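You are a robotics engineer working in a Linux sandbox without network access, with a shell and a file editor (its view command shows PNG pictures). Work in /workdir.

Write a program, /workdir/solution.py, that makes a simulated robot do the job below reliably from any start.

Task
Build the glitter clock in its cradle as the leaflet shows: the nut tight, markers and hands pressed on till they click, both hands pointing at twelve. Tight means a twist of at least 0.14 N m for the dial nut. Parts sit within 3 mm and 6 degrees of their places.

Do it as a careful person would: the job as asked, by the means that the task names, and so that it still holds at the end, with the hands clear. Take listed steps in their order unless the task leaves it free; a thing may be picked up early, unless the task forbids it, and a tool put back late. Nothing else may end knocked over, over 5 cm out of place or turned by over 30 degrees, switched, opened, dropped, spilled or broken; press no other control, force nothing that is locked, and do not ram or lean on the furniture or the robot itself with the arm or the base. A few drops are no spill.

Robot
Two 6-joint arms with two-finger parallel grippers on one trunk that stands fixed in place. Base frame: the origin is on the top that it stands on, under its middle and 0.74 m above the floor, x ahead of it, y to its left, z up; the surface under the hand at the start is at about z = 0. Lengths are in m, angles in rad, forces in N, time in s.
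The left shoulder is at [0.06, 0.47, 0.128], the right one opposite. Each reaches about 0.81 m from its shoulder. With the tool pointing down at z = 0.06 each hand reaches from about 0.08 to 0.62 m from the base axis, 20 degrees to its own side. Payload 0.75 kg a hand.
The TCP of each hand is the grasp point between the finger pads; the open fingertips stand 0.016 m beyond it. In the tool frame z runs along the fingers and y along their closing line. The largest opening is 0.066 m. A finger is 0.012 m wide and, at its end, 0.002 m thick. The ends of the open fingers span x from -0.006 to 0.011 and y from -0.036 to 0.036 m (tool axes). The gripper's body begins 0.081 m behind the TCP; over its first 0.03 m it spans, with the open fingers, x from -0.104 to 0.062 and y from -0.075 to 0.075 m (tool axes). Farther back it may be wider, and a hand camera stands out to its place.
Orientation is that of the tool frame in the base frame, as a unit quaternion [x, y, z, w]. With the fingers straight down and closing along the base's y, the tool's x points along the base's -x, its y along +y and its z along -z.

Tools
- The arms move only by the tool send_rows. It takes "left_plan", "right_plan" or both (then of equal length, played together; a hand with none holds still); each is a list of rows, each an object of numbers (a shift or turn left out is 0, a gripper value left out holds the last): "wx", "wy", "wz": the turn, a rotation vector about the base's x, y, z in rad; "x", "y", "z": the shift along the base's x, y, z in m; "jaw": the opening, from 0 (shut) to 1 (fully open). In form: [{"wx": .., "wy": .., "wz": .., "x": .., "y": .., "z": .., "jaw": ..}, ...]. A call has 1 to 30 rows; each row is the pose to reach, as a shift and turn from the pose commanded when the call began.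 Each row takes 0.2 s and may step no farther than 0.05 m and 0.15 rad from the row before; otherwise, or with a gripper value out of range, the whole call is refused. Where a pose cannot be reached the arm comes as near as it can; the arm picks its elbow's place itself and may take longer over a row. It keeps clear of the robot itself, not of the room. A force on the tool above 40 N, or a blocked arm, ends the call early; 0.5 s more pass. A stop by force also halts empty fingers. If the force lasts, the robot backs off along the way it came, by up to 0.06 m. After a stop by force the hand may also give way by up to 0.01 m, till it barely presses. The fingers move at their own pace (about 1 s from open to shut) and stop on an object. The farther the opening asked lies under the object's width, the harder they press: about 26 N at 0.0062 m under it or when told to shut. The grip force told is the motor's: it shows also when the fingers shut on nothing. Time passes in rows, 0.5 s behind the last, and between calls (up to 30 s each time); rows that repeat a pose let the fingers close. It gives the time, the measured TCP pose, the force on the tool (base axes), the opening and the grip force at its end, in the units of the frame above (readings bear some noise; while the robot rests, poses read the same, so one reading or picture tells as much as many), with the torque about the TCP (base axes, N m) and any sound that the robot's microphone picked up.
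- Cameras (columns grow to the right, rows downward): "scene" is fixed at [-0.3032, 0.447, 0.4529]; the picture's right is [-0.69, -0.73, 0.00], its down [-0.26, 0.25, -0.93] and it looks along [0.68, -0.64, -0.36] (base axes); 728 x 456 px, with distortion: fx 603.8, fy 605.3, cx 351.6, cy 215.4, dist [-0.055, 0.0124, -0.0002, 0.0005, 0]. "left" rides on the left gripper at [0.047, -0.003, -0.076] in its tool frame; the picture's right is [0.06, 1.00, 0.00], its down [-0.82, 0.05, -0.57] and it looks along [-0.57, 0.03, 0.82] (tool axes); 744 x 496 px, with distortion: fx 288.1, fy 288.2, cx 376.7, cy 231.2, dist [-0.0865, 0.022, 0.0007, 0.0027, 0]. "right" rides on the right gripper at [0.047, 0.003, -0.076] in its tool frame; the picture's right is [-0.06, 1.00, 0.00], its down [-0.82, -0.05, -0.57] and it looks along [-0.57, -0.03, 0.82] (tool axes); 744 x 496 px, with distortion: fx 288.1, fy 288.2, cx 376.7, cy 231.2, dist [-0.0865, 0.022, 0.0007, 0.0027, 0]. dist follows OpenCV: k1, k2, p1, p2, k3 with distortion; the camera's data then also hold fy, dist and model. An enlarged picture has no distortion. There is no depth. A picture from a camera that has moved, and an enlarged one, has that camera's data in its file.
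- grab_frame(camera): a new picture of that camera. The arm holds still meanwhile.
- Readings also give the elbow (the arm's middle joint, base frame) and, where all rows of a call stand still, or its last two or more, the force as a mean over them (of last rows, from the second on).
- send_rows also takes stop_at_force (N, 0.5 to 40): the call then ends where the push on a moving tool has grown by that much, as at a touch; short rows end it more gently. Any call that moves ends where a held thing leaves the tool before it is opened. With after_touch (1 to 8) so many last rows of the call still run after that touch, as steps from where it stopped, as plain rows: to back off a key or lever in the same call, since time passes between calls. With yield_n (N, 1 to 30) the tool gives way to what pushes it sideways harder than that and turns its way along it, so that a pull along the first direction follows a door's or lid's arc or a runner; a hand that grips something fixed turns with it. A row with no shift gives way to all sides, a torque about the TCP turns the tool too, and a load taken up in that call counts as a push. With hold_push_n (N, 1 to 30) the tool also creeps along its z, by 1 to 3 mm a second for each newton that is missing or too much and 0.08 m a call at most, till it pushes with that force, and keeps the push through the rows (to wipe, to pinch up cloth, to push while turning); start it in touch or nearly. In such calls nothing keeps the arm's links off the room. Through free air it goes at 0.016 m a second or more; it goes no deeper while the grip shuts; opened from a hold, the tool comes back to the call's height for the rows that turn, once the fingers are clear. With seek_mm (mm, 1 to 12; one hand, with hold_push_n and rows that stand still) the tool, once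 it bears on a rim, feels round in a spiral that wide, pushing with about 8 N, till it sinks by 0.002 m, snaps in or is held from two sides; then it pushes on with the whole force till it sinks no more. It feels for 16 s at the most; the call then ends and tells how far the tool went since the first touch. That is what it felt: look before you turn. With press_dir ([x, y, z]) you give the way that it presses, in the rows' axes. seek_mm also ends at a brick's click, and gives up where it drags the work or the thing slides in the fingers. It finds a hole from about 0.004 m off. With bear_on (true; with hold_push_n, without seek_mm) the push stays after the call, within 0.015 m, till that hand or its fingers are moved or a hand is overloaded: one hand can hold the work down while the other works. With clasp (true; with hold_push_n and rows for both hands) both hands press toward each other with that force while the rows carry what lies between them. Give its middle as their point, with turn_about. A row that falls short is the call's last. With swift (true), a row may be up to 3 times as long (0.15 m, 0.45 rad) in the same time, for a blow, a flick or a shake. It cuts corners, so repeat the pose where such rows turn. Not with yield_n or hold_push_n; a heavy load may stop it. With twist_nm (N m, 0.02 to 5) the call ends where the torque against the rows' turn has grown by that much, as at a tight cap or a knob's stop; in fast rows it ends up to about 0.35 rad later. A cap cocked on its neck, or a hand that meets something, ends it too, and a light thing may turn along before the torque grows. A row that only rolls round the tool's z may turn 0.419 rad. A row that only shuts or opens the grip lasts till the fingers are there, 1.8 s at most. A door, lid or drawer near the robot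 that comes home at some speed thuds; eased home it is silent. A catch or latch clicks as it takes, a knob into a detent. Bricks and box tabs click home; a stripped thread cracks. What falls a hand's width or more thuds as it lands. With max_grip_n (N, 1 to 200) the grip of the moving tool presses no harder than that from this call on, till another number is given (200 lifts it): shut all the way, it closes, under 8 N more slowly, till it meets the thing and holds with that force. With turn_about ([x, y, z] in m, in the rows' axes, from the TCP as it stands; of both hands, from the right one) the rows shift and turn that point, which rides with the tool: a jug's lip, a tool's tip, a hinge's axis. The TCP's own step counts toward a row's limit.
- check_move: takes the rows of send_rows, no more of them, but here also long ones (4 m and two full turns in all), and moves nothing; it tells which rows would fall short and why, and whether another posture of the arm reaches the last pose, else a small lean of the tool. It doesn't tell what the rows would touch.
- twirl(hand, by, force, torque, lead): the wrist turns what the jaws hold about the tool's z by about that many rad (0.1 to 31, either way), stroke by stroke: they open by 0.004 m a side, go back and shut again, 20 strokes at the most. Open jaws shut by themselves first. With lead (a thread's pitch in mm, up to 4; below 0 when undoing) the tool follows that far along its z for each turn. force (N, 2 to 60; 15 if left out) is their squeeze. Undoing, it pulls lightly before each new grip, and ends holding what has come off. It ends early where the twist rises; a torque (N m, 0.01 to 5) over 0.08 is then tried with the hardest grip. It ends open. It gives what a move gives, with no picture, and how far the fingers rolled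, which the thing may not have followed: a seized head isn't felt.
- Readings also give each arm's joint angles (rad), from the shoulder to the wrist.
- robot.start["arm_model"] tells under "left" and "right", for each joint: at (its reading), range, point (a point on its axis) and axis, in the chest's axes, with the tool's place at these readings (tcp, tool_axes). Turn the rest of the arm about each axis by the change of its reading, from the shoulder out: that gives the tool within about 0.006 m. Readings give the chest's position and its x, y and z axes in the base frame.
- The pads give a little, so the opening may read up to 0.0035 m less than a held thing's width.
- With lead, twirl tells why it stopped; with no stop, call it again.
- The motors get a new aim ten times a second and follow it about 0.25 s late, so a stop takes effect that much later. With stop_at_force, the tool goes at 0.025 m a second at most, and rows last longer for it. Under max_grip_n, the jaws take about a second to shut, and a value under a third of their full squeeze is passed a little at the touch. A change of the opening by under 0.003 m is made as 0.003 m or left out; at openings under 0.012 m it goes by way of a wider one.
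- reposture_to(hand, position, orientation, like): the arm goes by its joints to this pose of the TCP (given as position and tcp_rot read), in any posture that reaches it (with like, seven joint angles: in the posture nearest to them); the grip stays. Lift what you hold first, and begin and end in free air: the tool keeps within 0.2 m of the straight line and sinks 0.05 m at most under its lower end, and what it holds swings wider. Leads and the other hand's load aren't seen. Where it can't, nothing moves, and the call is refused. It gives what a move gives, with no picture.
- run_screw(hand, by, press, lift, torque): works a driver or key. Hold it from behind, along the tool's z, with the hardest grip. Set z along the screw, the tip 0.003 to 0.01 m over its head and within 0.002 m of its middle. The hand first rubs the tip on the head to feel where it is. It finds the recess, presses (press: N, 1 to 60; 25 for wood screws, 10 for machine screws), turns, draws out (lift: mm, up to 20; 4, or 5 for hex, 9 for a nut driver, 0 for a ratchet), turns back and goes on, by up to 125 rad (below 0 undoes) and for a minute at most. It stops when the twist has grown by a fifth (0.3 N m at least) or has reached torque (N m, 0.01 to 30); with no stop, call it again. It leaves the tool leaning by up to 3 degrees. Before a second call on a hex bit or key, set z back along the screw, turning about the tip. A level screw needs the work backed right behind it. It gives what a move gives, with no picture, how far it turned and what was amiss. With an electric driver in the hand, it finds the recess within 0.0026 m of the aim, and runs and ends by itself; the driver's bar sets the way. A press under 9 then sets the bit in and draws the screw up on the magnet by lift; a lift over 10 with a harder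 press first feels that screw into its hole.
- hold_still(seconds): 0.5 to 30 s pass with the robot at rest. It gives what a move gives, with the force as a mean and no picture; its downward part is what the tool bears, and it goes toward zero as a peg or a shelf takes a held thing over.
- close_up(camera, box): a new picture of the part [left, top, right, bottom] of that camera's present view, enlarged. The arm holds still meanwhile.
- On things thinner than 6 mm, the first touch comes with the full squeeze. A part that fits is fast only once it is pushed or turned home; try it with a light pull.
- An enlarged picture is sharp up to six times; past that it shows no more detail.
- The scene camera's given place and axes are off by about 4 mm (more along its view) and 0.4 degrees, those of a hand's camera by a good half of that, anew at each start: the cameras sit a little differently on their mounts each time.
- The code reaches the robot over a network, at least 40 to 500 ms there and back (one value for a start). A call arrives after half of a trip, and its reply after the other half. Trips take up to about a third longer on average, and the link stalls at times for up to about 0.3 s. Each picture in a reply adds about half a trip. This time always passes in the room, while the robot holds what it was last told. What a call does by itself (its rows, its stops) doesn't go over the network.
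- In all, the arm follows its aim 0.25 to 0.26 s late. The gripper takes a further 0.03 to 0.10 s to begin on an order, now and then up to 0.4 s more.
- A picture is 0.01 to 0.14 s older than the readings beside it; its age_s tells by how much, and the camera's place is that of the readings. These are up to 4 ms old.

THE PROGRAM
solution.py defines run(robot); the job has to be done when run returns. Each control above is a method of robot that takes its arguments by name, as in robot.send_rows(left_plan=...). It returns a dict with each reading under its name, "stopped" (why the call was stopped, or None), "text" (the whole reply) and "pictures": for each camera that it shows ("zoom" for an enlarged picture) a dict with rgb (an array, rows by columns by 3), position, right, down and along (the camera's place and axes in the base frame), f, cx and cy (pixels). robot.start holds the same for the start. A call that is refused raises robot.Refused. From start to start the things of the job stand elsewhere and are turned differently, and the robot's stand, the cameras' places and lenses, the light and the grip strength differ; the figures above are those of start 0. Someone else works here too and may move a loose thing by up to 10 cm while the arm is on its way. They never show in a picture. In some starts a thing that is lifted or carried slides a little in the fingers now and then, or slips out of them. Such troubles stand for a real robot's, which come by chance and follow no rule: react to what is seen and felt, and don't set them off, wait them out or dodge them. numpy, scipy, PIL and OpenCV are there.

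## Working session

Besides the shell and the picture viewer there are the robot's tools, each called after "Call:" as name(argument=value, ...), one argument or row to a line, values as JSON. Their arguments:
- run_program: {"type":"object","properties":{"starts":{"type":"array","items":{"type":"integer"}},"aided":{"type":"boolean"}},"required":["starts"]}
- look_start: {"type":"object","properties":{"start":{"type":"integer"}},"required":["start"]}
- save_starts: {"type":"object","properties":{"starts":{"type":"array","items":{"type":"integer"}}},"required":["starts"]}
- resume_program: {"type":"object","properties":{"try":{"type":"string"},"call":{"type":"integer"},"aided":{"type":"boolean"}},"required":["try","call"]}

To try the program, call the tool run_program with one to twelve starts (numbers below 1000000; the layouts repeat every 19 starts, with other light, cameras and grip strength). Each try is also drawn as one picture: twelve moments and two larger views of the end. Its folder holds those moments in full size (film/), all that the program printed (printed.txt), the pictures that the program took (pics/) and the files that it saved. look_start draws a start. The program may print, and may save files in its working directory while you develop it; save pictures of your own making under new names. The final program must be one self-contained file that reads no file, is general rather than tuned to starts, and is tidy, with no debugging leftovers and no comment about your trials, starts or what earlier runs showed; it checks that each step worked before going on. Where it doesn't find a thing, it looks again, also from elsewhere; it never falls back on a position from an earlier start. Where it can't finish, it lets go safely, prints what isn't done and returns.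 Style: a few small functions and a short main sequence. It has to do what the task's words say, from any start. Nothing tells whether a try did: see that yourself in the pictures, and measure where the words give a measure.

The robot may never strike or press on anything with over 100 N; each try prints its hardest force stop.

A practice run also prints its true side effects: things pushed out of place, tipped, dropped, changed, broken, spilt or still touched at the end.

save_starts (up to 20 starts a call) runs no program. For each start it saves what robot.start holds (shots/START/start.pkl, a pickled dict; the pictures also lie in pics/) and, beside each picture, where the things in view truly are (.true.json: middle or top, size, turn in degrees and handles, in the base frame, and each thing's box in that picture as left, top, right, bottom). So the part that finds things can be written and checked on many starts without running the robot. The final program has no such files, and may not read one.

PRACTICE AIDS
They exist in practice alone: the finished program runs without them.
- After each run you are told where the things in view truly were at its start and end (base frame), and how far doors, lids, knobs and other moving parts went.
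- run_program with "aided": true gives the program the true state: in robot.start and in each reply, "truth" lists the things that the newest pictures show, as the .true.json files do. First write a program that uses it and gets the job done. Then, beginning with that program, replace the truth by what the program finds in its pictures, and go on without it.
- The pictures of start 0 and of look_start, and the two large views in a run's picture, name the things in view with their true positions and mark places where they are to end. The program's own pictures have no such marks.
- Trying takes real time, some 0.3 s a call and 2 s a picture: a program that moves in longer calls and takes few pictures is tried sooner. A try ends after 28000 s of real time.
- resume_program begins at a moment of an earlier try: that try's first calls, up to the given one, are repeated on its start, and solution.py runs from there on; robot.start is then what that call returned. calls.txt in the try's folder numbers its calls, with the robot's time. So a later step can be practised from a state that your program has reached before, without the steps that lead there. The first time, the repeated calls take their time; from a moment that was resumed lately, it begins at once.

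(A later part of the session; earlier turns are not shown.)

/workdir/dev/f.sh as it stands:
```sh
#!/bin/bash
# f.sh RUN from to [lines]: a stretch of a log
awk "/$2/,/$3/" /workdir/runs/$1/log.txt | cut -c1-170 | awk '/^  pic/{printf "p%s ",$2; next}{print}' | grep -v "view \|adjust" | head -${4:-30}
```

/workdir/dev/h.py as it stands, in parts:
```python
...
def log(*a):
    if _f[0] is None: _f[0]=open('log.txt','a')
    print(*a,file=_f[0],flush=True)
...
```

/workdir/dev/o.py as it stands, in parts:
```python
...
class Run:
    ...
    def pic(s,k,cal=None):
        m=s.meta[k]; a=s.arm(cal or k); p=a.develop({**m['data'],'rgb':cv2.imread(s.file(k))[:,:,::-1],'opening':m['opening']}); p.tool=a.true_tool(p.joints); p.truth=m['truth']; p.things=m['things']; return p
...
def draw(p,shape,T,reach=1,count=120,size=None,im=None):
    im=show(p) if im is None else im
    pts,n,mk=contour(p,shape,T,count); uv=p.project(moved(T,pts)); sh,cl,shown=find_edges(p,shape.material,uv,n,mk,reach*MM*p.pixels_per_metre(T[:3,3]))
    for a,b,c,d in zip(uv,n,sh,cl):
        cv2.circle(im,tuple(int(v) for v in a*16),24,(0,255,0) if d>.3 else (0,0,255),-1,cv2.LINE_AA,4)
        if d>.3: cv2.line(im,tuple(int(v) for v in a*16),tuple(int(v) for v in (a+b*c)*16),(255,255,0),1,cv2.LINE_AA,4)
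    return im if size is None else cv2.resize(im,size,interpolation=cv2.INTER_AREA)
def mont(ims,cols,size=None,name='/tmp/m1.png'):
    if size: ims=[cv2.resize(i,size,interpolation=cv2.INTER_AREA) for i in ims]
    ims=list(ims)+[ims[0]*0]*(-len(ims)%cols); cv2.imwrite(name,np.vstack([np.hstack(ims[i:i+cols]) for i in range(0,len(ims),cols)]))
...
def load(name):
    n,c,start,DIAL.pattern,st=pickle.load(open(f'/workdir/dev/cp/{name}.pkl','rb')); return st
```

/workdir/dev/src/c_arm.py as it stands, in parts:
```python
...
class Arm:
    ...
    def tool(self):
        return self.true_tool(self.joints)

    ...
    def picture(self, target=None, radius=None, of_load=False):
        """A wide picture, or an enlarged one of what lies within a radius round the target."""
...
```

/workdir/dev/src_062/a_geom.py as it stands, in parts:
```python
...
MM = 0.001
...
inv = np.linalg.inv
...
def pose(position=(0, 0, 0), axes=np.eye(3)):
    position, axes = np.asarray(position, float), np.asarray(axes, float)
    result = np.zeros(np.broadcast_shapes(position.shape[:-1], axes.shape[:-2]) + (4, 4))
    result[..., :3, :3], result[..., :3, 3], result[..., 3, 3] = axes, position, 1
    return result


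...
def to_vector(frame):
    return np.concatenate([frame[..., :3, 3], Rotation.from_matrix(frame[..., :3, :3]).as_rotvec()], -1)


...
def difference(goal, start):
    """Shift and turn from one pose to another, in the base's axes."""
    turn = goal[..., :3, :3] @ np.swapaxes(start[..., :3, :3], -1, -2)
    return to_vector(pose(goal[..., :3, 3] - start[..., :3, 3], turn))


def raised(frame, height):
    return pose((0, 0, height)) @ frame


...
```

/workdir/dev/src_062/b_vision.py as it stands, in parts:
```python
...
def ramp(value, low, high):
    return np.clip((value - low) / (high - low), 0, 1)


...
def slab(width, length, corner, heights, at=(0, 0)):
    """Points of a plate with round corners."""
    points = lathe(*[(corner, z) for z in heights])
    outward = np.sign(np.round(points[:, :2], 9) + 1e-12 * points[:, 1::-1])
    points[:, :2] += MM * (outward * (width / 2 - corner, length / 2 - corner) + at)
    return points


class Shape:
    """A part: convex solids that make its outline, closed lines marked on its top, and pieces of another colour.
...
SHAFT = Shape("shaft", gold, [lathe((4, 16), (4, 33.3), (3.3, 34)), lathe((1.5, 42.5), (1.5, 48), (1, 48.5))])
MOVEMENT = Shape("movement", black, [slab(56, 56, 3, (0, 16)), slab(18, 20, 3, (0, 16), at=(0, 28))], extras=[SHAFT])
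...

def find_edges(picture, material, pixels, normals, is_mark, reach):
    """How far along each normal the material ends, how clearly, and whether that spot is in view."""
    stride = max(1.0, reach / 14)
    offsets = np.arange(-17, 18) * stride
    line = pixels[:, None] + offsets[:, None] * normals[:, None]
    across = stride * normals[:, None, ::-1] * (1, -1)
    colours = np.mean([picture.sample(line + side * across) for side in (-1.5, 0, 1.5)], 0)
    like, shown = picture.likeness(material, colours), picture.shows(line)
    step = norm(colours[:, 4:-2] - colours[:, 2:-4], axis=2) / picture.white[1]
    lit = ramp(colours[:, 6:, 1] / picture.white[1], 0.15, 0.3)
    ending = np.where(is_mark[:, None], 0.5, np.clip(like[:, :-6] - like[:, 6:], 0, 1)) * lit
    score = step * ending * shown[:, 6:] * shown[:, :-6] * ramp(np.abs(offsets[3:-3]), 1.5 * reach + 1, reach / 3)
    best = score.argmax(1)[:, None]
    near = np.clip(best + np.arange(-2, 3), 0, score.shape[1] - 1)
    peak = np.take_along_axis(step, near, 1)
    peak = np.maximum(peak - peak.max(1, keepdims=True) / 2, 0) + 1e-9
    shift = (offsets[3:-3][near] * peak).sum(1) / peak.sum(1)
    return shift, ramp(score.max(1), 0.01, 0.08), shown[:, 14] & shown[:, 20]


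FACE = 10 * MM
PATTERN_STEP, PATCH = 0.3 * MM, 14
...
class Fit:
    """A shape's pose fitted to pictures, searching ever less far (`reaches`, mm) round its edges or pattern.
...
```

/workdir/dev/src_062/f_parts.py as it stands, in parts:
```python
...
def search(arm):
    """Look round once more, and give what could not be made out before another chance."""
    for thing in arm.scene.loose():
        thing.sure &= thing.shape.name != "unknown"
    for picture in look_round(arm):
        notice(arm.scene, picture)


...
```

```bash
cd /workdir; dev/f.sh 064_start36 "STEP the minute hand 0" "STEP the minute hand 2" 50; echo; dev/f.sh 064_start38 "STEP the minute hand 0" "STEP the minute hand 2" 150; cat dev/o.py
```

```text
STEP the minute hand 0 t 1847.5 call 984
p297 p298 p299 p300    recognise [('nut', 0.07), ('large marker', 0.09), ('minute hand', 0.69), ('lying large marker', 0.1), ('lying large marker', 0.08)]
  examined minute hand [600.0  44.1   4.6] 133 0.69
  plan minute hand right inf inf
  plan minute hand right inf inf
  plan minute hand left inf inf
  plan minute hand right inf inf
  plan minute hand right inf inf
  plan minute hand left inf inf
TROUBLE the minute hand the minute hand cannot be gripped
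p301 p302 p303 p304 p305 p306 p307 p308 STEP the minute hand 1 t 1882.0 call 1007
p309 p310 p311 p312   measured dial [366.8 -266.9  41.4] 75.2 0.84
  plan minute hand right inf inf
  plan minute hand right inf inf
  plan minute hand left inf inf
TROUBLE the minute hand the minute hand cannot be gripped
p313 p314 p315 p316 p317 p318 p319 p320 p321 p322 p323 STEP the minute hand 2 t 1943.8 call 1037

STEP the minute hand 0 t 2475.3 call 1183
p367 p368 p369 p370    recognise [('nut', 0.02), ('large marker', 0.07), ('minute hand', 0.8), ('lying large marker', 0.11), ('lying large marker', 0.11)]
  examined minute hand [502.4  71.3   3.7] 105 0.8
  plan minute hand right inf inf
  plan minute hand right 16.1 11.2
  plan minute hand left 13.0 5.1
p371 p372 p373 p374    recognise [('nut', 0.05), ('large marker', 0.13), ('minute hand', 0.86), ('lying large marker', 0.15), ('lying large marker', 0.14)]
  examined minute hand [504.6  70.3   4.4] 104 0.86
  plan minute hand left 13.4 5.2
p375    hover [ -0.5  -0.1  -0.0   1.5  -0.7   3.6] 0.69
   down [ -1.2   1.8   1.9   1.2   2.6   5.2]
   gripped 0.0146 [  0.3  -0.4   1.5   3.6  -1.4   1.4]
p376    hold [  0.4   0.1  -0.1  -2.1 -10.9  -5.0] 0.32 0.0146
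  [1211 send_rows] stopped in row 6 (left hand): the held thing left the tool; the commanded pose is now the measured one []
TROUBLE the minute hand the minute hand has slipped out of the fingers
p377 p378 p379 p380 p381 p382 p383 p384 STEP the minute hand 1 t 2574.6 call 1231
p385 p386 p387 p388   measured dial [398.4 -244.1  41.6] 178.0 0.84
p389 p390 p391 p392    recognise [('nut', 0.02), ('large marker', 0.03), ('minute hand', 0.46), ('lying large marker', 0.11), ('lying large marker', 0.11)]
  examined minute hand [550.3 101.2   4.0] -81 0.46
  plan minute hand right inf inf
  plan minute hand right inf inf
  plan minute hand left 11.9 4.0
p393 p394 p395 p396    recognise [('nut', 0.05), ('large marker', 0.04), ('minute hand', 0.51), ('lying large marker', 0.12), ('lying large marker', 0.11)]
  examined minute hand [552.9  99.8   4.9] -82 0.51
  plan minute hand left 10.9 3.1
p397    hover [ -0.2  -0.1   0.1  -2.0  -1.8  -0.4] 0.76
   down [ -1.7   1.0   1.8  -0.2   4.9  -1.7]
   gripped 0.0151 [  0.6   0.5  -1.6   0.6  -1.1  -3.4]
p398    hold [ -0.4  -0.2  -0.1   0.1  -6.6   6.6] 0.58 0.0151
p399    hold [ -0.2  -0.1  -0.0   0.1   1.2   1.9] 0.51 0.0151
   lower [  0.1   1.3   0.9   3.9   1.0  -5.1] [  0.7  -5.1  -1.3]
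p400 p401 p402 p403    recognise [('nut', 0.03), ('large marker', 0.08), ('minute hand', 0.42), ('lying large marker', 0.22), ('lying large marker', 0.22)]
  examined minute hand [198.9 -40.8   3.9] -97 0.42
  plan minute hand right 3.1 2.7
p404    hover [  0.3  -0.2   0.0  -0.2  -1.0 -32.1] 0.78
   down [  0.2   0.6  -0.2   1.8  -0.8   4.0]
   gripped 0.0151 [  0.3   0.7   0.0   4.0   0.9   4.0]
p405    hold [  0.4   0.1  -0.2   0.6  26.2  24.8] 0.66 0.0151
p406    hold [  0.7   0.2  -0.1   1.4   6.1  17.6] 0.47 0.0151
p407    sight [  0.1  -0.0   0.1  -2.8  -0.3  -0.2] 0.76 239
p408    hold [  0.0   0.1   0.0   0.6   9.3  -3.3] 0.55 0.0151
p409    sight [ -0.1  -0.1  -0.2  -0.1  -0.2   0.2] 0.71 229
   lower [  0.8  -0.6   0.5   2.7  -0.7  -3.5] [  0.0   0.0   0.0]
   pressed 0 5.3 False
p410   loose hand [ -0.2  -0.4  -0.3  -5.7   1.0  -3.3] 0.63
  plan minute hand right 0.5 0.3
p411    hover [  0.3  -0.1  -0.0  -0.0   1.5   2.8] 0.56
   down [  0.6   0.5   0.8   1.1  -0.0   0.7]
   gripped 0.0151 [  0.5   0.4   1.0   1.1  -0.0   0.7]
p412    hold [ -0.3   0.5  -0.2   0.6  10.7  25.4] 0.43 0.0151
p413   loose hand [ -0.1  -0.3  -0.3  -6.7   2.8 -13.3] 0.7
  plan minute hand right 0.5 0.3
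p414    sight [ -0.3   0.1  -0.1  -0.2  -0.9   5.0] 0.72 319
   lower [  0.5  -0.3   0.2  -0.3  -5.7   2.3] [ -0.5   0.1  -0.9]
p415   loose hand [  0.1  -0.4   0.0  -5.5   5.6 -17.9] 0.63
  plan minute hand right 0.5 0.3
p416    hover [  0.2   0.1  -0.1   0.3  -1.1  -0.8] 0.65
   down [ -0.8  -0.6   0.8  -2.0  -0.9  -1.7]
   gripped 0.0148 [ -0.7  -0.9   1.2  -0.5   0.4  -1.7]
p417    hold [  0.1  -0.5  -0.1  -0.2   1.9  99.7] 0.35 0.0148
p418   loose hand [ -0.5  -0.1  -0.0  -9.7  -6.5  15.3] 0.63
  plan minute hand right 0.6 0.3
p419    sight [ -0.9   0.3   0.2   0.4  -0.4   2.6] 0.7 299
   lower [ -0.3  -0.1  -0.9   4.1  -1.5  -3.4] [  4.5   2.9   0.9]
p420   loose hand [  0.0  -0.7  -0.1  -5.5  -4.5   5.0] 0.56
  plan minute hand right 0.5 0.2
p421    hover [ -0.2  -0.2  -0.0  -0.3  -0.3   3.7] 0.55
   down [  0.1  -0.1   0.9  -0.9   1.5   3.6]
   gripped 0.0148 [  0.7  -0.1   1.3  -5.3  -2.6   3.5]
p422    hold [ -0.3   0.8  -0.2   0.1   7.2  37.6] 0.43 0.0148
p423   loose hand [ -0.1  -0.2  -0.1  -7.3   2.6 -13.3] 0.7
  plan minute hand right 0.5 0.3
p424    sight [ -0.3   0.1  -0.0   0.4   0.9   2.2] 0.69 314
   lower [ -0.2   0.5  -0.5   2.8   2.6  -3.4] [ -3.4  -1.2  -1.6]
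TROUBLE the minute hand the minute hand has not clicked
p425 p426 p427 p428 p429 p430 p431 p432 p433 p434 p435 STEP the minute hand 2 t 2899.2 call 1387
"""offline: pictures of a run"""
import sys; sys.path.insert(0,'/workdir/dev')
from h import *
import json,importlib,cv2
builtins.log=print
_top=sorted(f for f in os.listdir('/workdir/dev/src') if f.endswith('.py'))[-1][:-3]
globals().update({k:v for k,v in vars(importlib.import_module(_top)).items() if not k.startswith('__')})
class Run:
    def __init__(s,name):
        s.dir=sorted(glob.glob(f'/workdir/runs/{name}*'))[0]; s.meta={}; f=open(s.dir+'/meta.pkl','rb')
        while True:
            try: m=pickle.load(f); s.meta[m['k']]=m
            except EOFError: break
        s.files=[(p[:-5]+'.png',json.load(open(p))) for p in sorted(glob.glob(s.dir+'/pics/*.json')) if '.true' not in p]
        for m in s.meta.values():
            if m['pattern'] is not None: DIAL.pattern=m['pattern']
    def file(s,k):
        m=s.meta[k]; c=[f for f,j in s.files if abs(j['f']-m['data']['f'])<.06 and np.abs(np.subtract(j['position'],m['data']['position'])).max()<1e-4 and abs(j['cx']-m['data']['cx'])<.06]
        n=sum(1 for i in s.meta if i<k and s.meta[i]['data']['f']==m['data']['f'] and s.meta[i]['data']['cx']==m['data']['cx'] and np.abs(np.subtract(s.meta[i]['data']['position'],m['data']['position'])).max()<1e-4)
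        return c[min(n,len(c)-1)]
    def arm(s,k):
        m=s.meta[k]; a=Arm.__new__(Arm); a.side=m['side']; a.shoulder=np.array([.06,.47 if a.side=='left' else -.47,.128]); a.errors,a.tint,a.mount,a.width=m['errors'],m['tint'],m['mount'],m['opening']; a.scene=Scene(); a.load=a.hold=None
        a.joints=solve_joints(camera_pose(m['data'])@inv(a.mount),a.shoulder); return a
    def pic(s,k,cal=None):
        m=s.meta[k]; a=s.arm(cal or k); p=a.develop({**m['data'],'rgb':cv2.imread(s.file(k))[:,:,::-1],'opening':m['opening']}); p.tool=a.true_tool(p.joints); p.truth=m['truth']; p.things=m['things']; return p
def show(p,size=None,gain=170):
    im=np.clip(p.data['rgb']*(gain/p.white[1]),0,255).astype(np.uint8)[:,:,::-1].copy()
    return im if size is None else cv2.resize(im,size,interpolation=cv2.INTER_AREA)
def dots(im,p,pts,col=(0,255,0),r=20):
    for a in p.project(np.reshape(pts,(-1,3))): cv2.circle(im,tuple(int(v) for v in np.clip(a,-1e4,1e4)*16),r,col,-1,cv2.LINE_AA,4)
    return im
def draw(p,shape,T,reach=1,count=120,size=None,im=None):
    im=show(p) if im is None else im
    pts,n,mk=contour(p,shape,T,count); uv=p.project(moved(T,pts)); sh,cl,shown=find_edges(p,shape.material,uv,n,mk,reach*MM*p.pixels_per_metre(T[:3,3]))
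    for a,b,c,d in zip(uv,n,sh,cl):
        cv2.circle(im,tuple(int(v) for v in a*16),24,(0,255,0) if d>.3 else (0,0,255),-1,cv2.LINE_AA,4)
        if d>.3: cv2.line(im,tuple(int(v) for v in a*16),tuple(int(v) for v in (a+b*c)*16),(255,255,0),1,cv2.LINE_AA,4)
    return im if size is None else cv2.resize(im,size,interpolation=cv2.INTER_AREA)
def mont(ims,cols,size=None,name='/tmp/m1.png'):
    if size: ims=[cv2.resize(i,size,interpolation=cv2.INTER_AREA) for i in ims]
    ims=list(ims)+[ims[0]*0]*(-len(ims)%cols); cv2.imwrite(name,np.vstack([np.hstack(ims[i:i+cols]) for i in range(0,len(ims),cols)]))
if __name__=='__main__':
    r=Run(sys.argv[1]); cols=int(sys.argv[2]); w=int(sys.argv[3]); ims=[]
    for k in map(int,sys.argv[4:]):
        im=show(r.pic(k)); sc=min(w/im.shape[1],w*.75/im.shape[0]); im=cv2.resize(im,None,fx=sc,fy=sc,interpolation=cv2.INTER_AREA); c=np.zeros((int(w*.75)+1,w+1,3),np.uint8); c[:im.shape[0],:im.shape[1]]=im; cv2.putText(c,str(k),(4,18),0,.6,(0,0,255),2); ims.append(c)
    mont(ims,cols)
def load(name):
    n,c,start,DIAL.pattern,st=pickle.load(open(f'/workdir/dev/cp/{name}.pkl','rb')); return st
```

```bash
cd /workdir/dev; python3 o.py 064_start39 4 400 27 28 29 30 31 32 33 34 35 39 43 66; cp /tmp/m1.png /tmp/a39.png; python3 o.py 064_start38 4 400 376 397 404 405 408 410 411 412 413 417 418 423; cp /tmp/m1.png /tmp/a38.png;  python3 o.py 064_start36 3 520 297 298 299 300 305 306; cp /tmp/m1.png /tmp/a36.png
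```

```text
(no output)
```

View /tmp/a39.png

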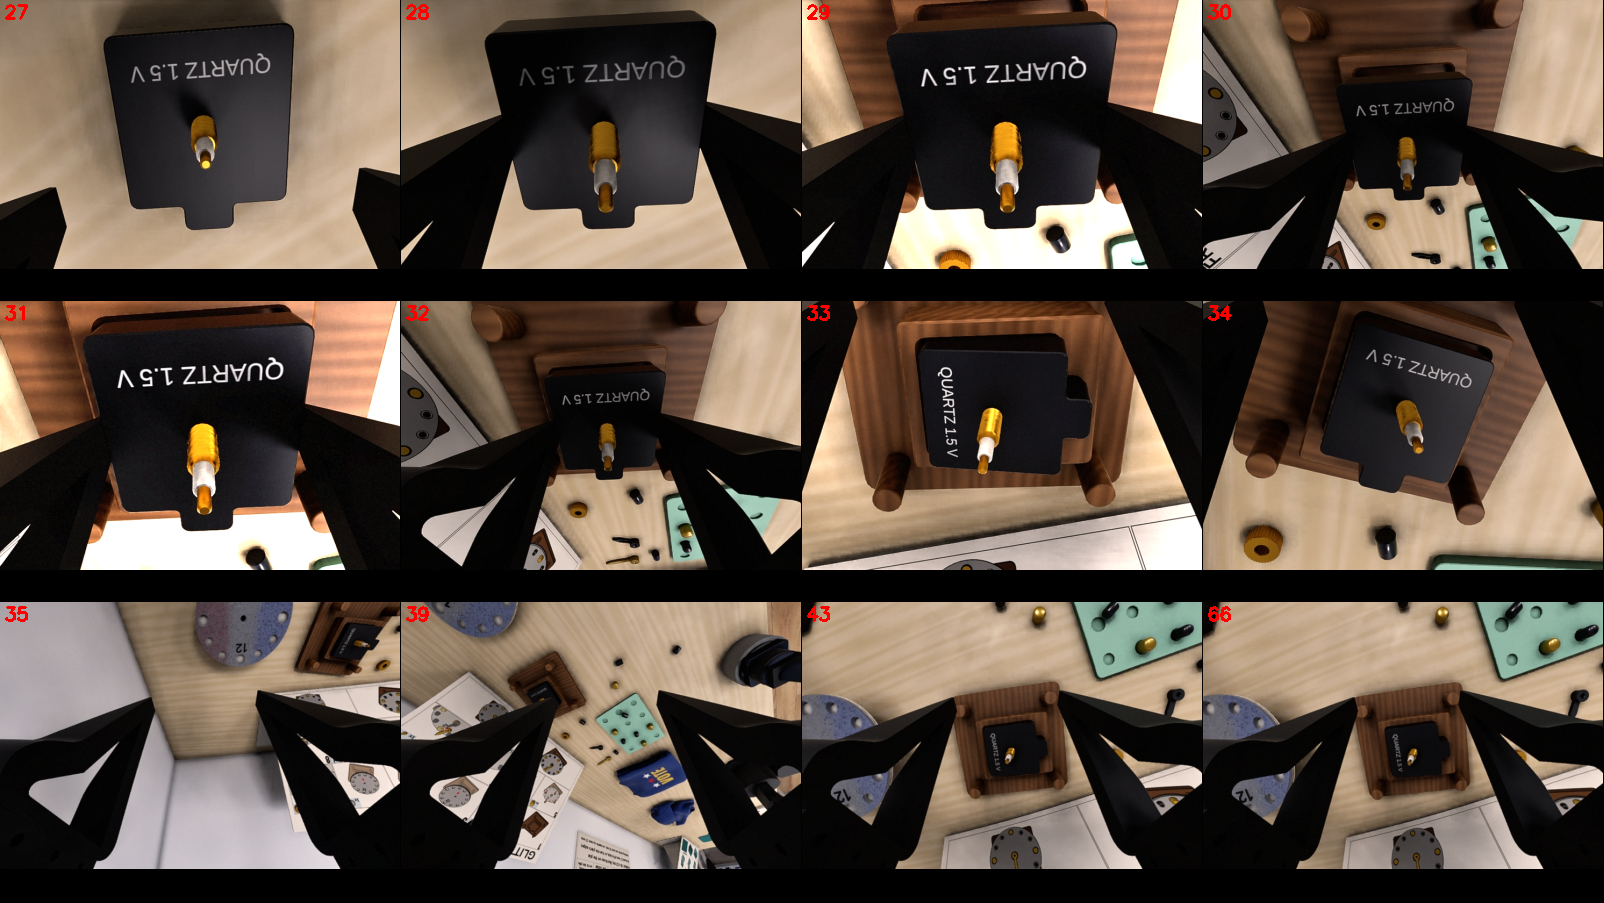

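View /tmp/a38.png

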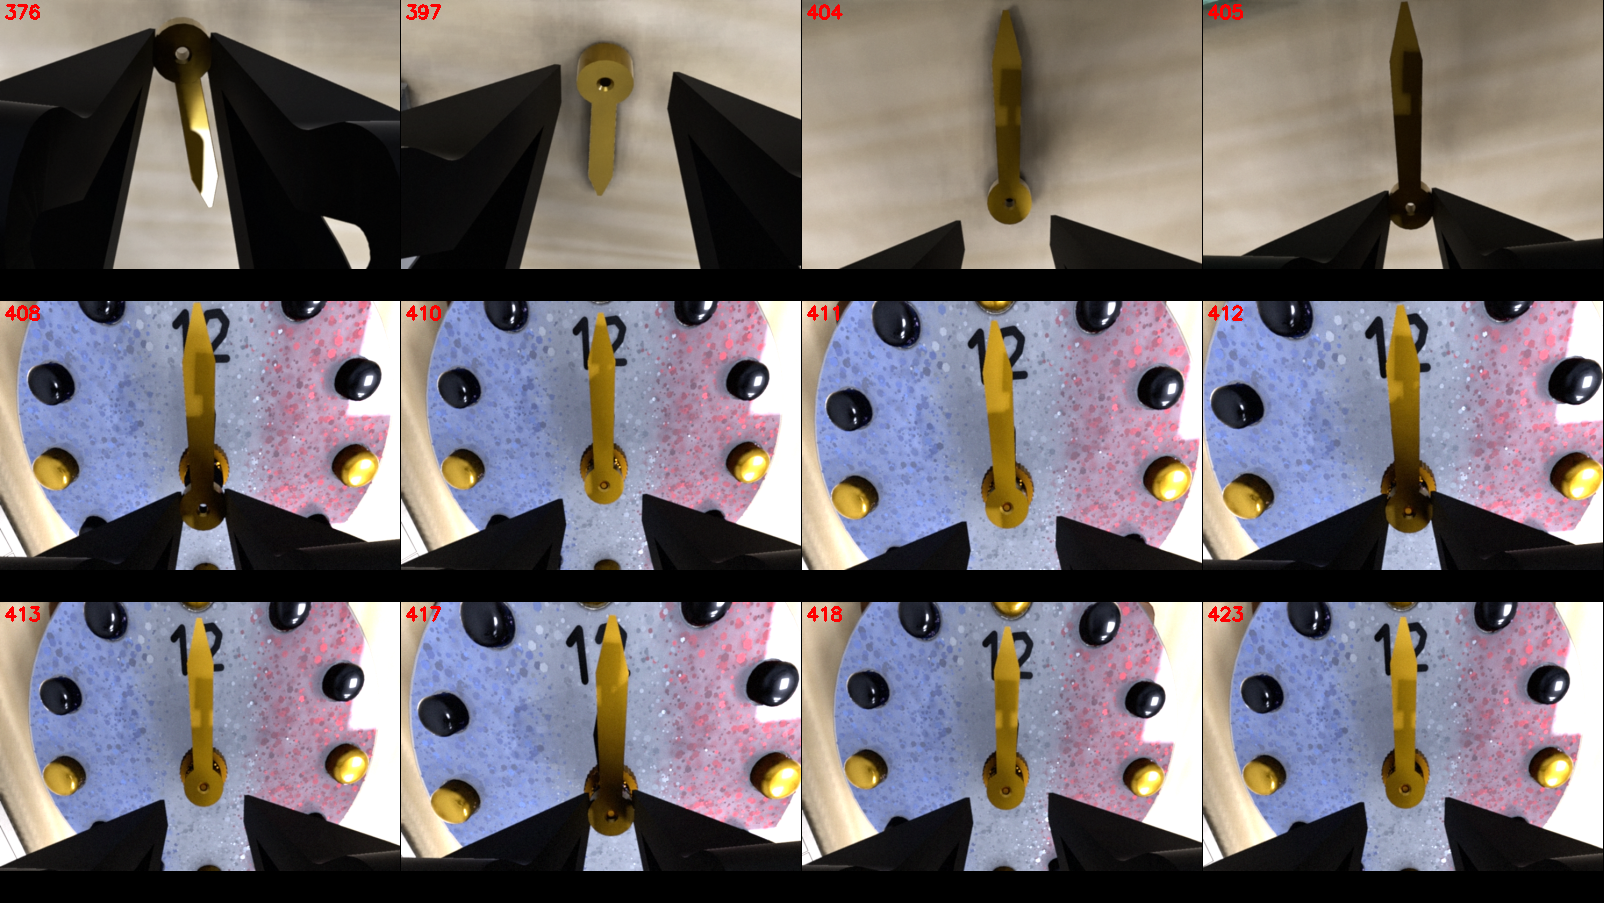

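View /tmp/a36.png

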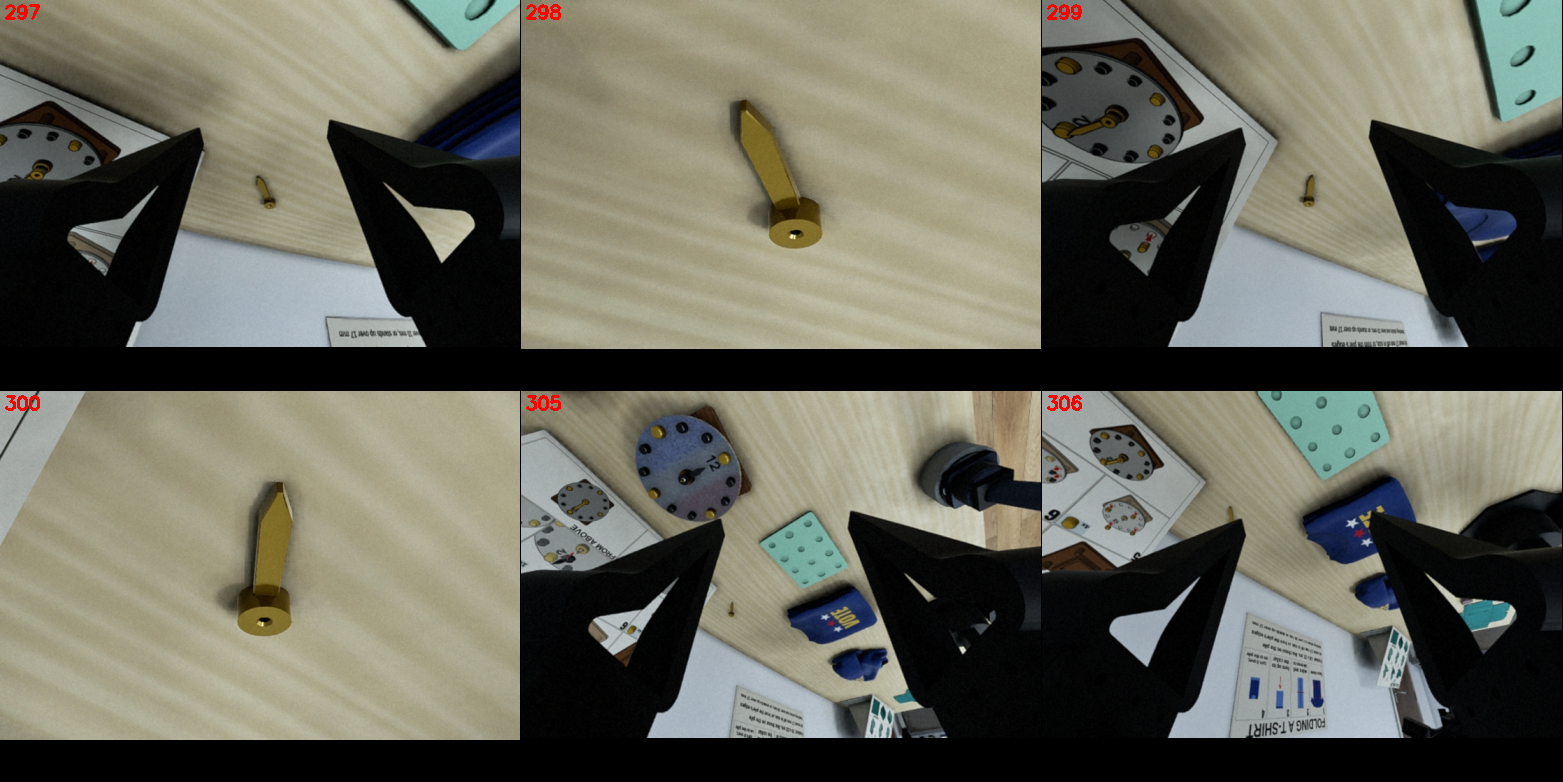

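```bash
cd /workdir/dev; cat > t40.py <<'E'
from o import *
np.set_printoptions(linewidth=200,formatter={'float':lambda v:f'{v:5.1f}'})
r=Run('064_start39'); ims=[]
def th(p,n): return [T for m,T in p.things if m==n][0]
p0=r.pic(29); hold=inv(p0.tool)@th(p0,'movement')
for k in (28,29,31):
    p=r.pic(k); T=p.tool@hold
    f=Fit([p],MOVEMENT,T,(2, 0.4, 1.2, 1.5, 4, 3),(4,2.5,1.5,1,.7),pivot=inv(hold)); print(k,f.match,p.white,difference(f.pose,T)*1e3)
    ims.append(draw(p,MOVEMENT,T,1.5,160,(600,400)))
for k in (33,34,43):
    p=r.pic(k); T=th(p,'movement'); f=Fit([p],MOVEMENT,T,(5,5,5,8,8,8),(8,5,3,2)); print(k,f.match,p.white,to_vector(f.pose)*1e3)
    ims.append(draw(p,MOVEMENT,f.pose,1.5,160,(600,400)))
mont(ims,3)
E
python3 t40.py; grep -h "hold " /workdir/runs/06[34]*/log.txt | grep "0.05[0-9]*$" | head -40
```

```text
28 0.7046284445921243 [177.7 154.5 129.1] [ -0.0  -0.6   0.2   5.3   4.8  -2.8]
29 0.26415168134710215 [ 93.9  81.6  68.2] [ -0.3  -0.2   0.1   2.7   2.2   5.8]
31 0.24537425377726638 [ 70.2  61.1  51.1] [ -0.1   0.1  -0.1  -2.6  -3.7  12.1]
33 0.5262123960035612 [118.2 102.8  85.9] [398.8 -200.9  34.2 115.1  -9.8 -194.3]
34 0.4399260765226194 [164.1 142.7 119.3] [400.2 -203.6  35.8 111.8 -19.0 -190.1]
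43 0.07263546008201476 [172.4 150.0 125.3] [397.9 -201.3  34.8  82.1 -30.4 -206.6]
   hold [  0.1   0.3  -0.0  -0.8   1.2   8.4] 0.63 0.0549
   hold [ -0.4  -0.4  -0.3  -6.0  -0.4  -5.4] 0.48 0.0549
   hold [  0.4   0.1   0.4   3.1   0.9   0.8] 0.37 0.0549
   hold [  0.0  -0.3  -0.2  -0.9   2.6   1.3] 0.63 0.0548
   hold [  0.5  -0.1  -0.0  -0.0   0.2  -1.4] 0.5 0.0548
   hold [ -0.2   0.0   0.3  -0.9  -0.8  -0.4] 0.48 0.0548
   hold [  0.1  -0.4   0.3  -1.8   2.3   3.6] 0.59 0.0549
   hold [  0.5   0.0   0.4  -0.6   2.3  -1.0] 0.46 0.0549
   hold [ -0.2   0.2  -0.4  -0.1  -1.6   0.1] 0.44 0.0549
   hold [ -0.2   0.3   0.3  -8.9  -0.1  -7.4] 0.32 0.0549
   hold [  0.2  -0.3   0.3   3.8   1.5   3.9] 0.5 0.0549
   hold [ -0.3  -0.3  -0.1   2.7   0.4  -1.5] 0.55 0.0549
   hold [  0.2   0.5   0.1   2.3   9.0  -5.9] 0.66 0.0547
   hold [  0.5  -0.3   0.5  -4.1  -0.6  -1.1] 0.48 0.0547
   hold [  0.0   0.1  -0.3   4.1   3.6   2.7] 0.49 0.0547
   hold [ -1.2   0.2   0.4   0.9  13.7  -3.9] 0.81 0.0205
   hold [  0.2   0.0   0.1   0.3   3.6  -0.9] 0.53 0.0205
   hold [  0.8   0.0   0.2   0.3   1.8  -2.4] 0.51 0.0205
   hold [  0.2   0.5   0.1   4.0  -1.7  -3.0] 0.7 0.0548
   hold [  0.6  -0.2   0.3  -0.4   5.7   3.9] 0.34 0.0548
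   hold [ -0.3  -0.1  -0.4  -1.8  -0.7  -6.6] 0.51 0.0548
   hold [  0.1   0.0   0.1  -1.2   8.0   5.0] 0.72 0.0549
   hold [ -0.4   0.3   0.2  -1.3  -3.5  -3.0] 0.48 0.0549
   hold [  0.4   0.2  -0.3  -3.7  -1.1  -3.3] 0.45 0.0549
   hold [ -0.0   0.0   0.3  -0.2   2.6   0.8] 0.77 0.0549
   hold [  0.3   0.2  -0.1  -3.9  -2.1  -8.0] 0.28 0.0549
   hold [  2.1  -0.1  -3.0   0.8  29.2  -0.8] 0.42 0.0549
```

View /tmp/m1.png

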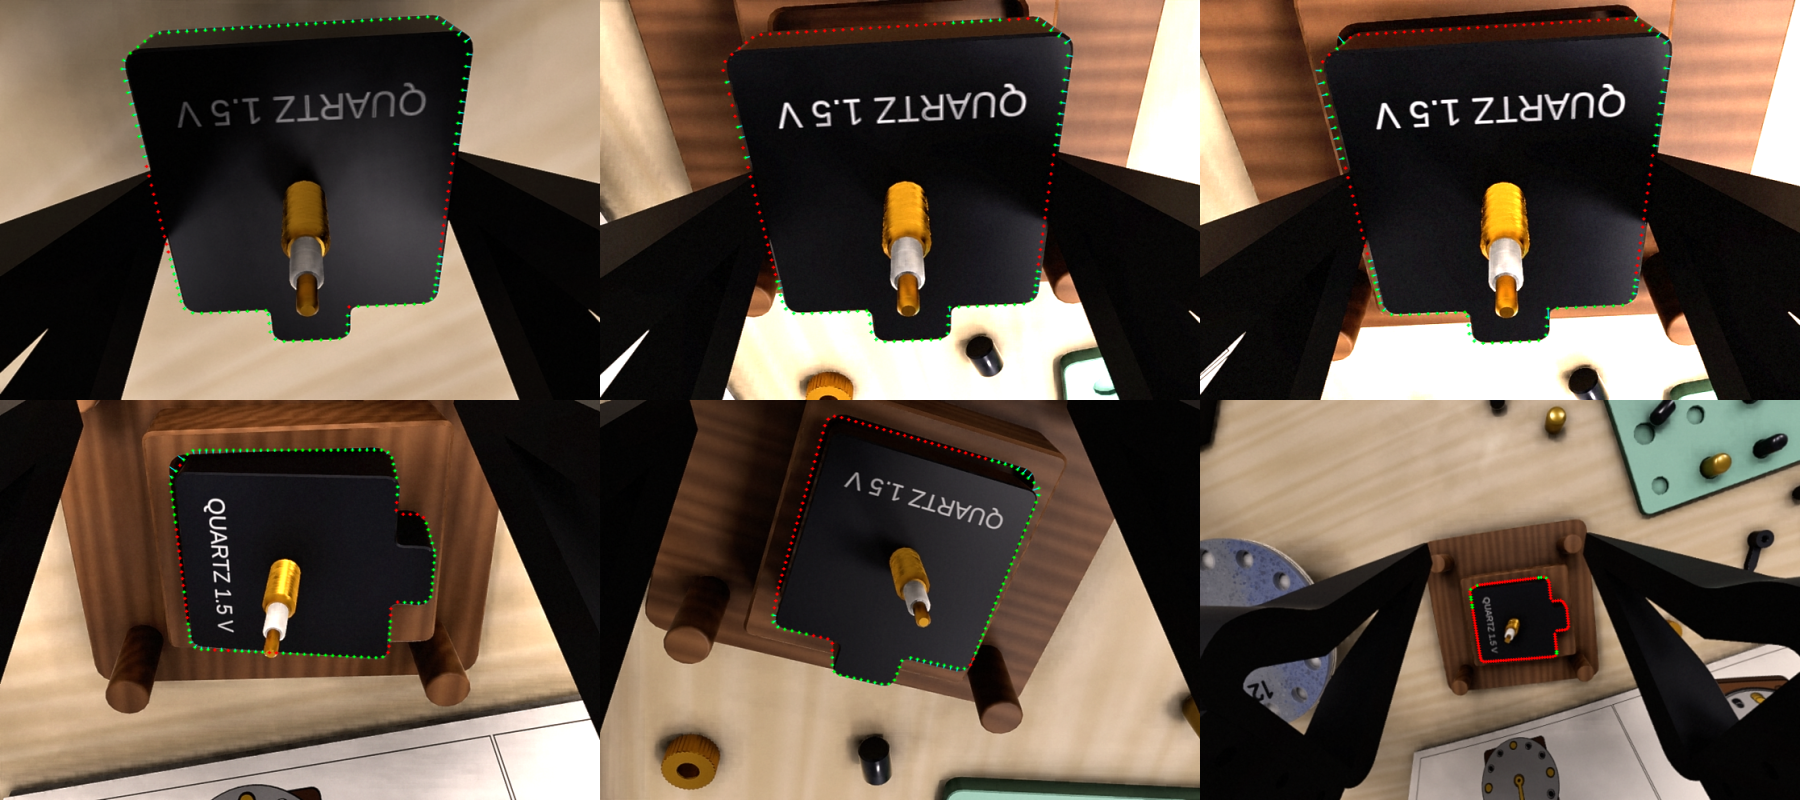

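```bash
cd /workdir/dev; cat > t41.py <<'E'
from o import *
import re
np.set_printoptions(linewidth=200,formatter={'float':lambda v:f'{v:5.1f}'})
def th(p,n): return [T for m,T in p.things if m==n][0]
data=[]
for d in sorted(glob.glob('/workdir/runs/064_*')):
    lines=open(d+'/log.txt').read().split('\n'); r=Run(os.path.basename(d)); ks=[]
    for a,b in zip(lines,lines[1:]):
        if a.startswith('  pic') and b.startswith('   hold') and re.search(r' 0\.05\d*$',b): ks.append(int(a.split()[1]))
    ps=[r.pic(k) for k in ks[:3]]
    hold=inv(ps[1].tool)@th(ps[1],'movement')
    data+=[(d[-2:],k,p,hold) for k,p in zip(ks,ps)]
pickle.dump(data,open('/tmp/mvdata.pkl','wb'))
def shape(w,c,low=0):
    return Shape('m',black,[np.vstack([slab(w,w,3,(low,16-c)),slab(w-2*c,w-2*c,3,(16,))]),np.vstack([slab(18+w-56,20+w-56,3,(low,16-c),at=(0,28)),slab(18+w-56-2*c,20+w-56-2*c,3,(16,),at=(0,28))])],extras=[SHAFT])
for w,c,low in [(56,0,0),(56,.5,0),(56,1,0),(56,1.5,0),(55.5,0,0),(55,0,0),(56,1,15),(56,.5,15)]:
    S=shape(w,c,low)
    print(w,c,low,' '.join('%3d'%(100*Fit([p],S,p.tool@hold,(2, 0.4, 1.2, 1.5, 4, 3),(4,2.5,1.5,1,.7),pivot=inv(hold)).match) for _,k,p,hold in data))
E
python3 t41.py
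```

```text
56 0 0  63  48  32  62  49  48  60  45  43  50  49  55  68  47  45  67  34  33  71  47  37  70  26  24
56 0.5 0  57  44  26  62  45  48  57  43  42  42  46  54  66  47  44  65  43  36  69  46  40  61  24  24
56 1 0  47  30  29  55  36  40  53  44  41  38  43  48  60  41  39  62  42  40  65  42  39  55  23  26
56 1.5 0  38  32  30  39  38  37  51  35  41  35  38  46  56  36  38  57  33  37  57  39  32  40  26  27
55.5 0 0  56  34  26  60  42  43  57  43  42  38  46  51  65  43  42  64  46  39  69  47  41  59  24  25
55 0 0  51  32  30  42  34  35  52  41  31  34  33  39  56  41  39  56  40  35  55  30  33  41  25  27
56 1 15  54  39  28  62  48  51  56  38  44  61  46  70  56  42  52  42  32  42  58  38  39  34  28  24
56 0.5 15  62  45  29  67  53  53  59  39  44  64  46  76  62  46  55  44  33  50  64  46  42  39  25  25
```

```bash
cd /workdir/dev; cat > t42.py <<'E'
from o import *
import b_vision
np.set_printoptions(linewidth=200,formatter={'float':lambda v:f'{v:5.1f}'})
data=pickle.load(open('/tmp/mvdata.pkl','rb'))
src=open('/workdir/dev/src/b_vision.py').read()
fn=src[src.index('def find_edges'):src.index('FACE = 10')]
def run(tag):
    print(tag)
    out=[]
    for d,k,p,hold in data:
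        T=p.tool@hold
        fs=[Fit([p],MOVEMENT,raised(T,h*MM),(2, 0.4, 1.2, 1.5, 4, 3),(4,2.5,1.5,1,.7),pivot=inv(hold)) for h in (0,-8,-4,4,8)]
        m=[f.match for f in fs]; b=fs[int(np.argmax(m))]
        print(d,k,np.round(m,2).tolist(),to_vector(inv(p.tool)@fs[0].pose@inv(hold))*1e3,to_vector(inv(p.tool)@b.pose@inv(hold))*1e3)
run('old')
exec(fn.replace('lit = ramp(colours[:, 6:, 1] / picture.white[1], 0.15, 0.3)','lit = np.maximum(ramp(colours[:, 6:, 1] / picture.white[1], 0.15, 0.3), material is gold)'),vars(b_vision))
run('new')
ims=[draw(p,SHAFT,p.tool@hold,1.5,60,None)[200:800,300:900] for d,k,p,hold in data[-6:]]
E
python3 t42.py
```

```text
old
29 28 [0.63, 0.15, 0.11, 0.13, 0.09] [ -0.4  -0.4  -0.2  -4.2  -5.1  -3.5] [ -0.4  -0.4  -0.2  -4.2  -5.1  -3.5]
29 29 [0.48, 0.06, 0.06, 0.09, 0.05] [ -0.4  -0.4  -0.3  -6.0  -0.3  -5.5] [ -0.4  -0.4  -0.3  -6.0  -0.3  -5.5]
29 31 [0.32, 0.08, 0.06, 0.13, 0.1] [ -0.3  -0.2  -0.4  -7.2  -0.9  -9.6] [ -0.3  -0.2  -0.4  -7.2  -0.9  -9.6]
33 28 [0.63, 0.14, 0.16, 0.09, 0.1] [  0.5  -0.2  -0.1   1.9  -0.2   1.4] [  0.5  -0.2  -0.1   1.9  -0.2   1.4]
33 29 [0.5, 0.07, 0.17, 0.15, 0.12] [  0.5  -0.1  -0.0  -0.0   0.2  -1.4] [  0.5  -0.1  -0.0  -0.0   0.2  -1.4]
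33 31 [0.49, 0.18, 0.22, 0.14, 0.12] [  0.5  -0.1   0.1  -0.8  -2.9  -0.8] [  0.5  -0.1   0.1  -0.8  -2.9  -0.8]
34 37 [0.61, 0.2, 0.22, 0.19, 0.21] [  0.5  -0.0   0.3   0.2   3.0  -1.8] [  0.5  -0.0   0.3   0.2   3.0  -1.8]
34 38 [0.46, 0.02, 0.09, 0.04, 0.03] [  0.5   0.0   0.4  -0.6   2.3  -1.0] [  0.5   0.0   0.4  -0.6   2.3  -1.0]
34 40 [0.43, 0.22, 0.08, 0.09, 0.08] [  0.5  -0.0   0.2   0.3   4.7  -2.9] [  0.5  -0.0   0.2   0.3   4.7  -2.9]
35 28 [0.51, 0.01, 0.37, 0.22, 0.2] [  0.2  -0.4   0.2   6.0   0.1   4.8] [  0.2  -0.4   0.2   6.0   0.1   4.8]
35 29 [0.5, 0.05, 0.12, 0.05, 0.06] [  0.2  -0.3   0.3   4.1   0.6   4.2] [  0.2  -0.3   0.3   4.1   0.6   4.2]
35 31 [0.55, 0.19, 0.1, 0.25, 0.23] [  0.2  -0.3   0.4   2.9   2.9   3.8] [  0.2  -0.3   0.4   2.9   2.9   3.8]
36 28 [0.68, 0.14, 0.17, 0.1, 0.08] [  0.5  -0.2   0.5  -3.7  -0.4  -0.8] [  0.5  -0.2   0.5  -3.7  -0.4  -0.8]
36 29 [0.48, 0.04, 0.08, 0.08, 0.08] [  0.5  -0.3   0.5  -4.1  -0.6  -1.1] [  0.5  -0.3   0.5  -4.1  -0.6  -1.1]
36 31 [0.46, 0.15, 0.32, 0.13, 0.1] [  0.5  -0.2   0.6  -3.8   1.5  -1.1] [  0.5  -0.2   0.6  -3.8   1.5  -1.1]
37 35 [0.68, 0.19, 0.22, 0.2, 0.18] [  0.6  -0.5   0.4  -3.2  -0.2   1.7] [  0.6  -0.5   0.4  -3.2  -0.2   1.7]
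37 36 [0.35, 0.1, 0.14, 0.12, 0.02] [  0.6  -0.2   0.3   0.2   6.7   4.4] [  0.6  -0.2   0.3   0.2   6.7   4.4]
37 38 [0.33, 0.05, 0.23, 0.06, 0.04] [  0.5  -0.2   0.4  -1.2   8.0  10.2] [  0.5  -0.2   0.4  -1.2   8.0  10.2]
38 28 [0.71, 0.08, 0.2, 0.14, 0.08] [ -0.5   0.3   0.2   0.9  -0.4  -4.9] [ -0.5   0.3   0.2   0.9  -0.4  -4.9]
38 29 [0.47, 0.05, 0.11, 0.09, 0.06] [ -0.4   0.3   0.2  -0.9  -3.8  -2.4] [ -0.4   0.3   0.2  -0.9  -3.8  -2.4]
38 31 [0.37, 0.16, 0.13, 0.26, 0.04] [ -0.3   0.2   0.1   3.3  -4.4   1.1] [ -0.3   0.2   0.1   3.3  -4.4   1.1]
39 28 [0.7, 0.19, 0.22, 0.26, 0.19] [  0.4   0.5  -0.2   1.9  -6.8   2.8] [  0.4   0.5  -0.2   1.9  -6.8   2.8]
39 29 [0.26, 0.05, 0.09, 0.17, 0.04] [  0.3   0.2  -0.1  -2.7  -2.3  -5.8] [  0.3   0.2  -0.1  -2.7  -2.3  -5.8]
39 31 [0.25, 0.25, 0.23, 0.39, 0.02] [ -0.1   0.2   0.1   4.0   1.7 -12.2] [  2.5  -0.1  -3.4   0.6  27.1  -7.1]
new
29 28 [0.75, 0.2, 0.23, 0.18, 0.07] [ -0.4  -0.4  -0.2  -3.5  -0.2  -3.9] [ -0.4  -0.4  -0.2  -3.5  -0.2  -3.9]
29 29 [0.5, 0.06, 0.09, 0.09, 0.06] [ -0.4  -0.4  -0.3  -6.2  -0.6  -5.5] [ -0.4  -0.4  -0.3  -6.2  -0.6  -5.5]
29 31 [0.35, 0.08, 0.06, 0.14, 0.1] [ -0.4  -0.3  -0.4  -7.1   0.8  -8.1] [ -0.4  -0.3  -0.4  -7.1   0.8  -8.1]
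33 28 [0.77, 0.23, 0.25, 0.21, 0.15] [  0.5  -0.2  -0.1   1.9   0.5   1.2] [  0.5  -0.2  -0.1   1.9   0.5   1.2]
33 29 [0.55, 0.1, 0.2, 0.18, 0.13] [  0.4  -0.1   0.0  -0.0   1.9  -1.9] [  0.4  -0.1   0.0  -0.0   1.9  -1.9]
33 31 [0.5, 0.18, 0.19, 0.16, 0.12] [  0.4  -0.1   0.1  -1.4  -1.8  -1.4] [  0.4  -0.1   0.1  -1.4  -1.8  -1.4]
34 37 [0.73, 0.26, 0.31, 0.33, 0.25] [  0.5  -0.0   0.2   0.1   6.3  -1.6] [  0.5  -0.0   0.2   0.1   6.3  -1.6]
34 38 [0.57, 0.07, 0.15, 0.16, 0.09] [  0.4  -0.0   0.2   0.9   9.5  -2.7] [  0.4  -0.0   0.2   0.9   9.5  -2.7]
34 40 [0.5, 0.25, 0.28, 0.14, 0.1] [  0.4  -0.0   0.2   0.7   8.5  -4.4] [  0.4  -0.0   0.2   0.7   8.5  -4.4]
35 28 [0.58, 0.05, 0.46, 0.25, 0.22] [  0.1  -0.4   0.2   5.3   6.4   4.9] [  0.1  -0.4   0.2   5.3   6.4   4.9]
35 29 [0.61, 0.1, 0.17, 0.12, 0.05] [  0.2  -0.3   0.3   4.9   1.7   4.1] [  0.2  -0.3   0.3   4.9   1.7   4.1]
35 31 [0.6, 0.21, 0.26, 0.27, 0.23] [  0.2  -0.3   0.4   3.4   1.8   4.0] [  0.2  -0.3   0.4   3.4   1.8   4.0]
36 28 [0.79, 0.17, 0.24, 0.23, 0.13] [  0.5  -0.2   0.5  -3.8   0.0  -0.8] [  0.5  -0.2   0.5  -3.8   0.0  -0.8]
36 29 [0.6, 0.09, 0.18, 0.14, 0.11] [  0.5  -0.2   0.5  -4.0  -0.2  -1.3] [  0.5  -0.2   0.5  -4.0  -0.2  -1.3]
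36 31 [0.52, 0.19, 0.38, 0.14, 0.11] [  0.5  -0.2   0.6  -4.4   1.3  -2.1] [  0.5  -0.2   0.6  -4.4   1.3  -2.1]
37 35 [0.78, 0.24, 0.29, 0.26, 0.19] [  0.6  -0.5   0.1  -3.5  10.9   2.0] [  0.6  -0.5   0.1  -3.5  10.9   2.0]
37 36 [0.48, 0.14, 0.18, 0.12, 0.03] [  0.6  -0.4   0.3  -2.7   8.4   2.9] [  0.6  -0.4   0.3  -2.7   8.4   2.9]
37 38 [0.39, 0.06, 0.26, 0.07, 0.02] [  0.5  -0.3   0.5  -4.2   5.1   4.5] [  0.5  -0.3   0.5  -4.2   5.1   4.5]
38 28 [0.76, 0.1, 0.22, 0.17, 0.11] [ -0.5   0.3   0.2   0.9   0.1  -4.7] [ -0.5   0.3   0.2   0.9   0.1  -4.7]
38 29 [0.54, 0.07, 0.13, 0.11, 0.1] [ -0.4   0.3   0.2  -1.1  -1.6  -3.8] [ -0.4   0.3   0.2  -1.1  -1.6  -3.8]
38 31 [0.4, 0.16, 0.15, 0.35, 0.07] [ -0.3   0.2   0.1   3.0  -4.0   0.4] [ -0.3   0.2   0.1   3.0  -4.0   0.4]
39 28 [0.44, 0.23, 0.26, 0.36, 0.2] [  0.4   0.2  -0.3  -1.1  -0.5   2.0] [  0.4   0.2  -0.3  -1.1  -0.5   2.0]
39 29 [0.34, 0.04, 0.11, 0.18, 0.02] [  0.2   0.3  -0.2   8.8   1.7  -7.0] [  0.2   0.3  -0.2   8.8   1.7  -7.0]
39 31 [0.3, 0.25, 0.23, 0.38, 0.02] [ -0.1   0.3   0.1  10.5   1.4  -7.9] [  2.5  -0.1  -3.4   1.3  29.3  -7.1]
```

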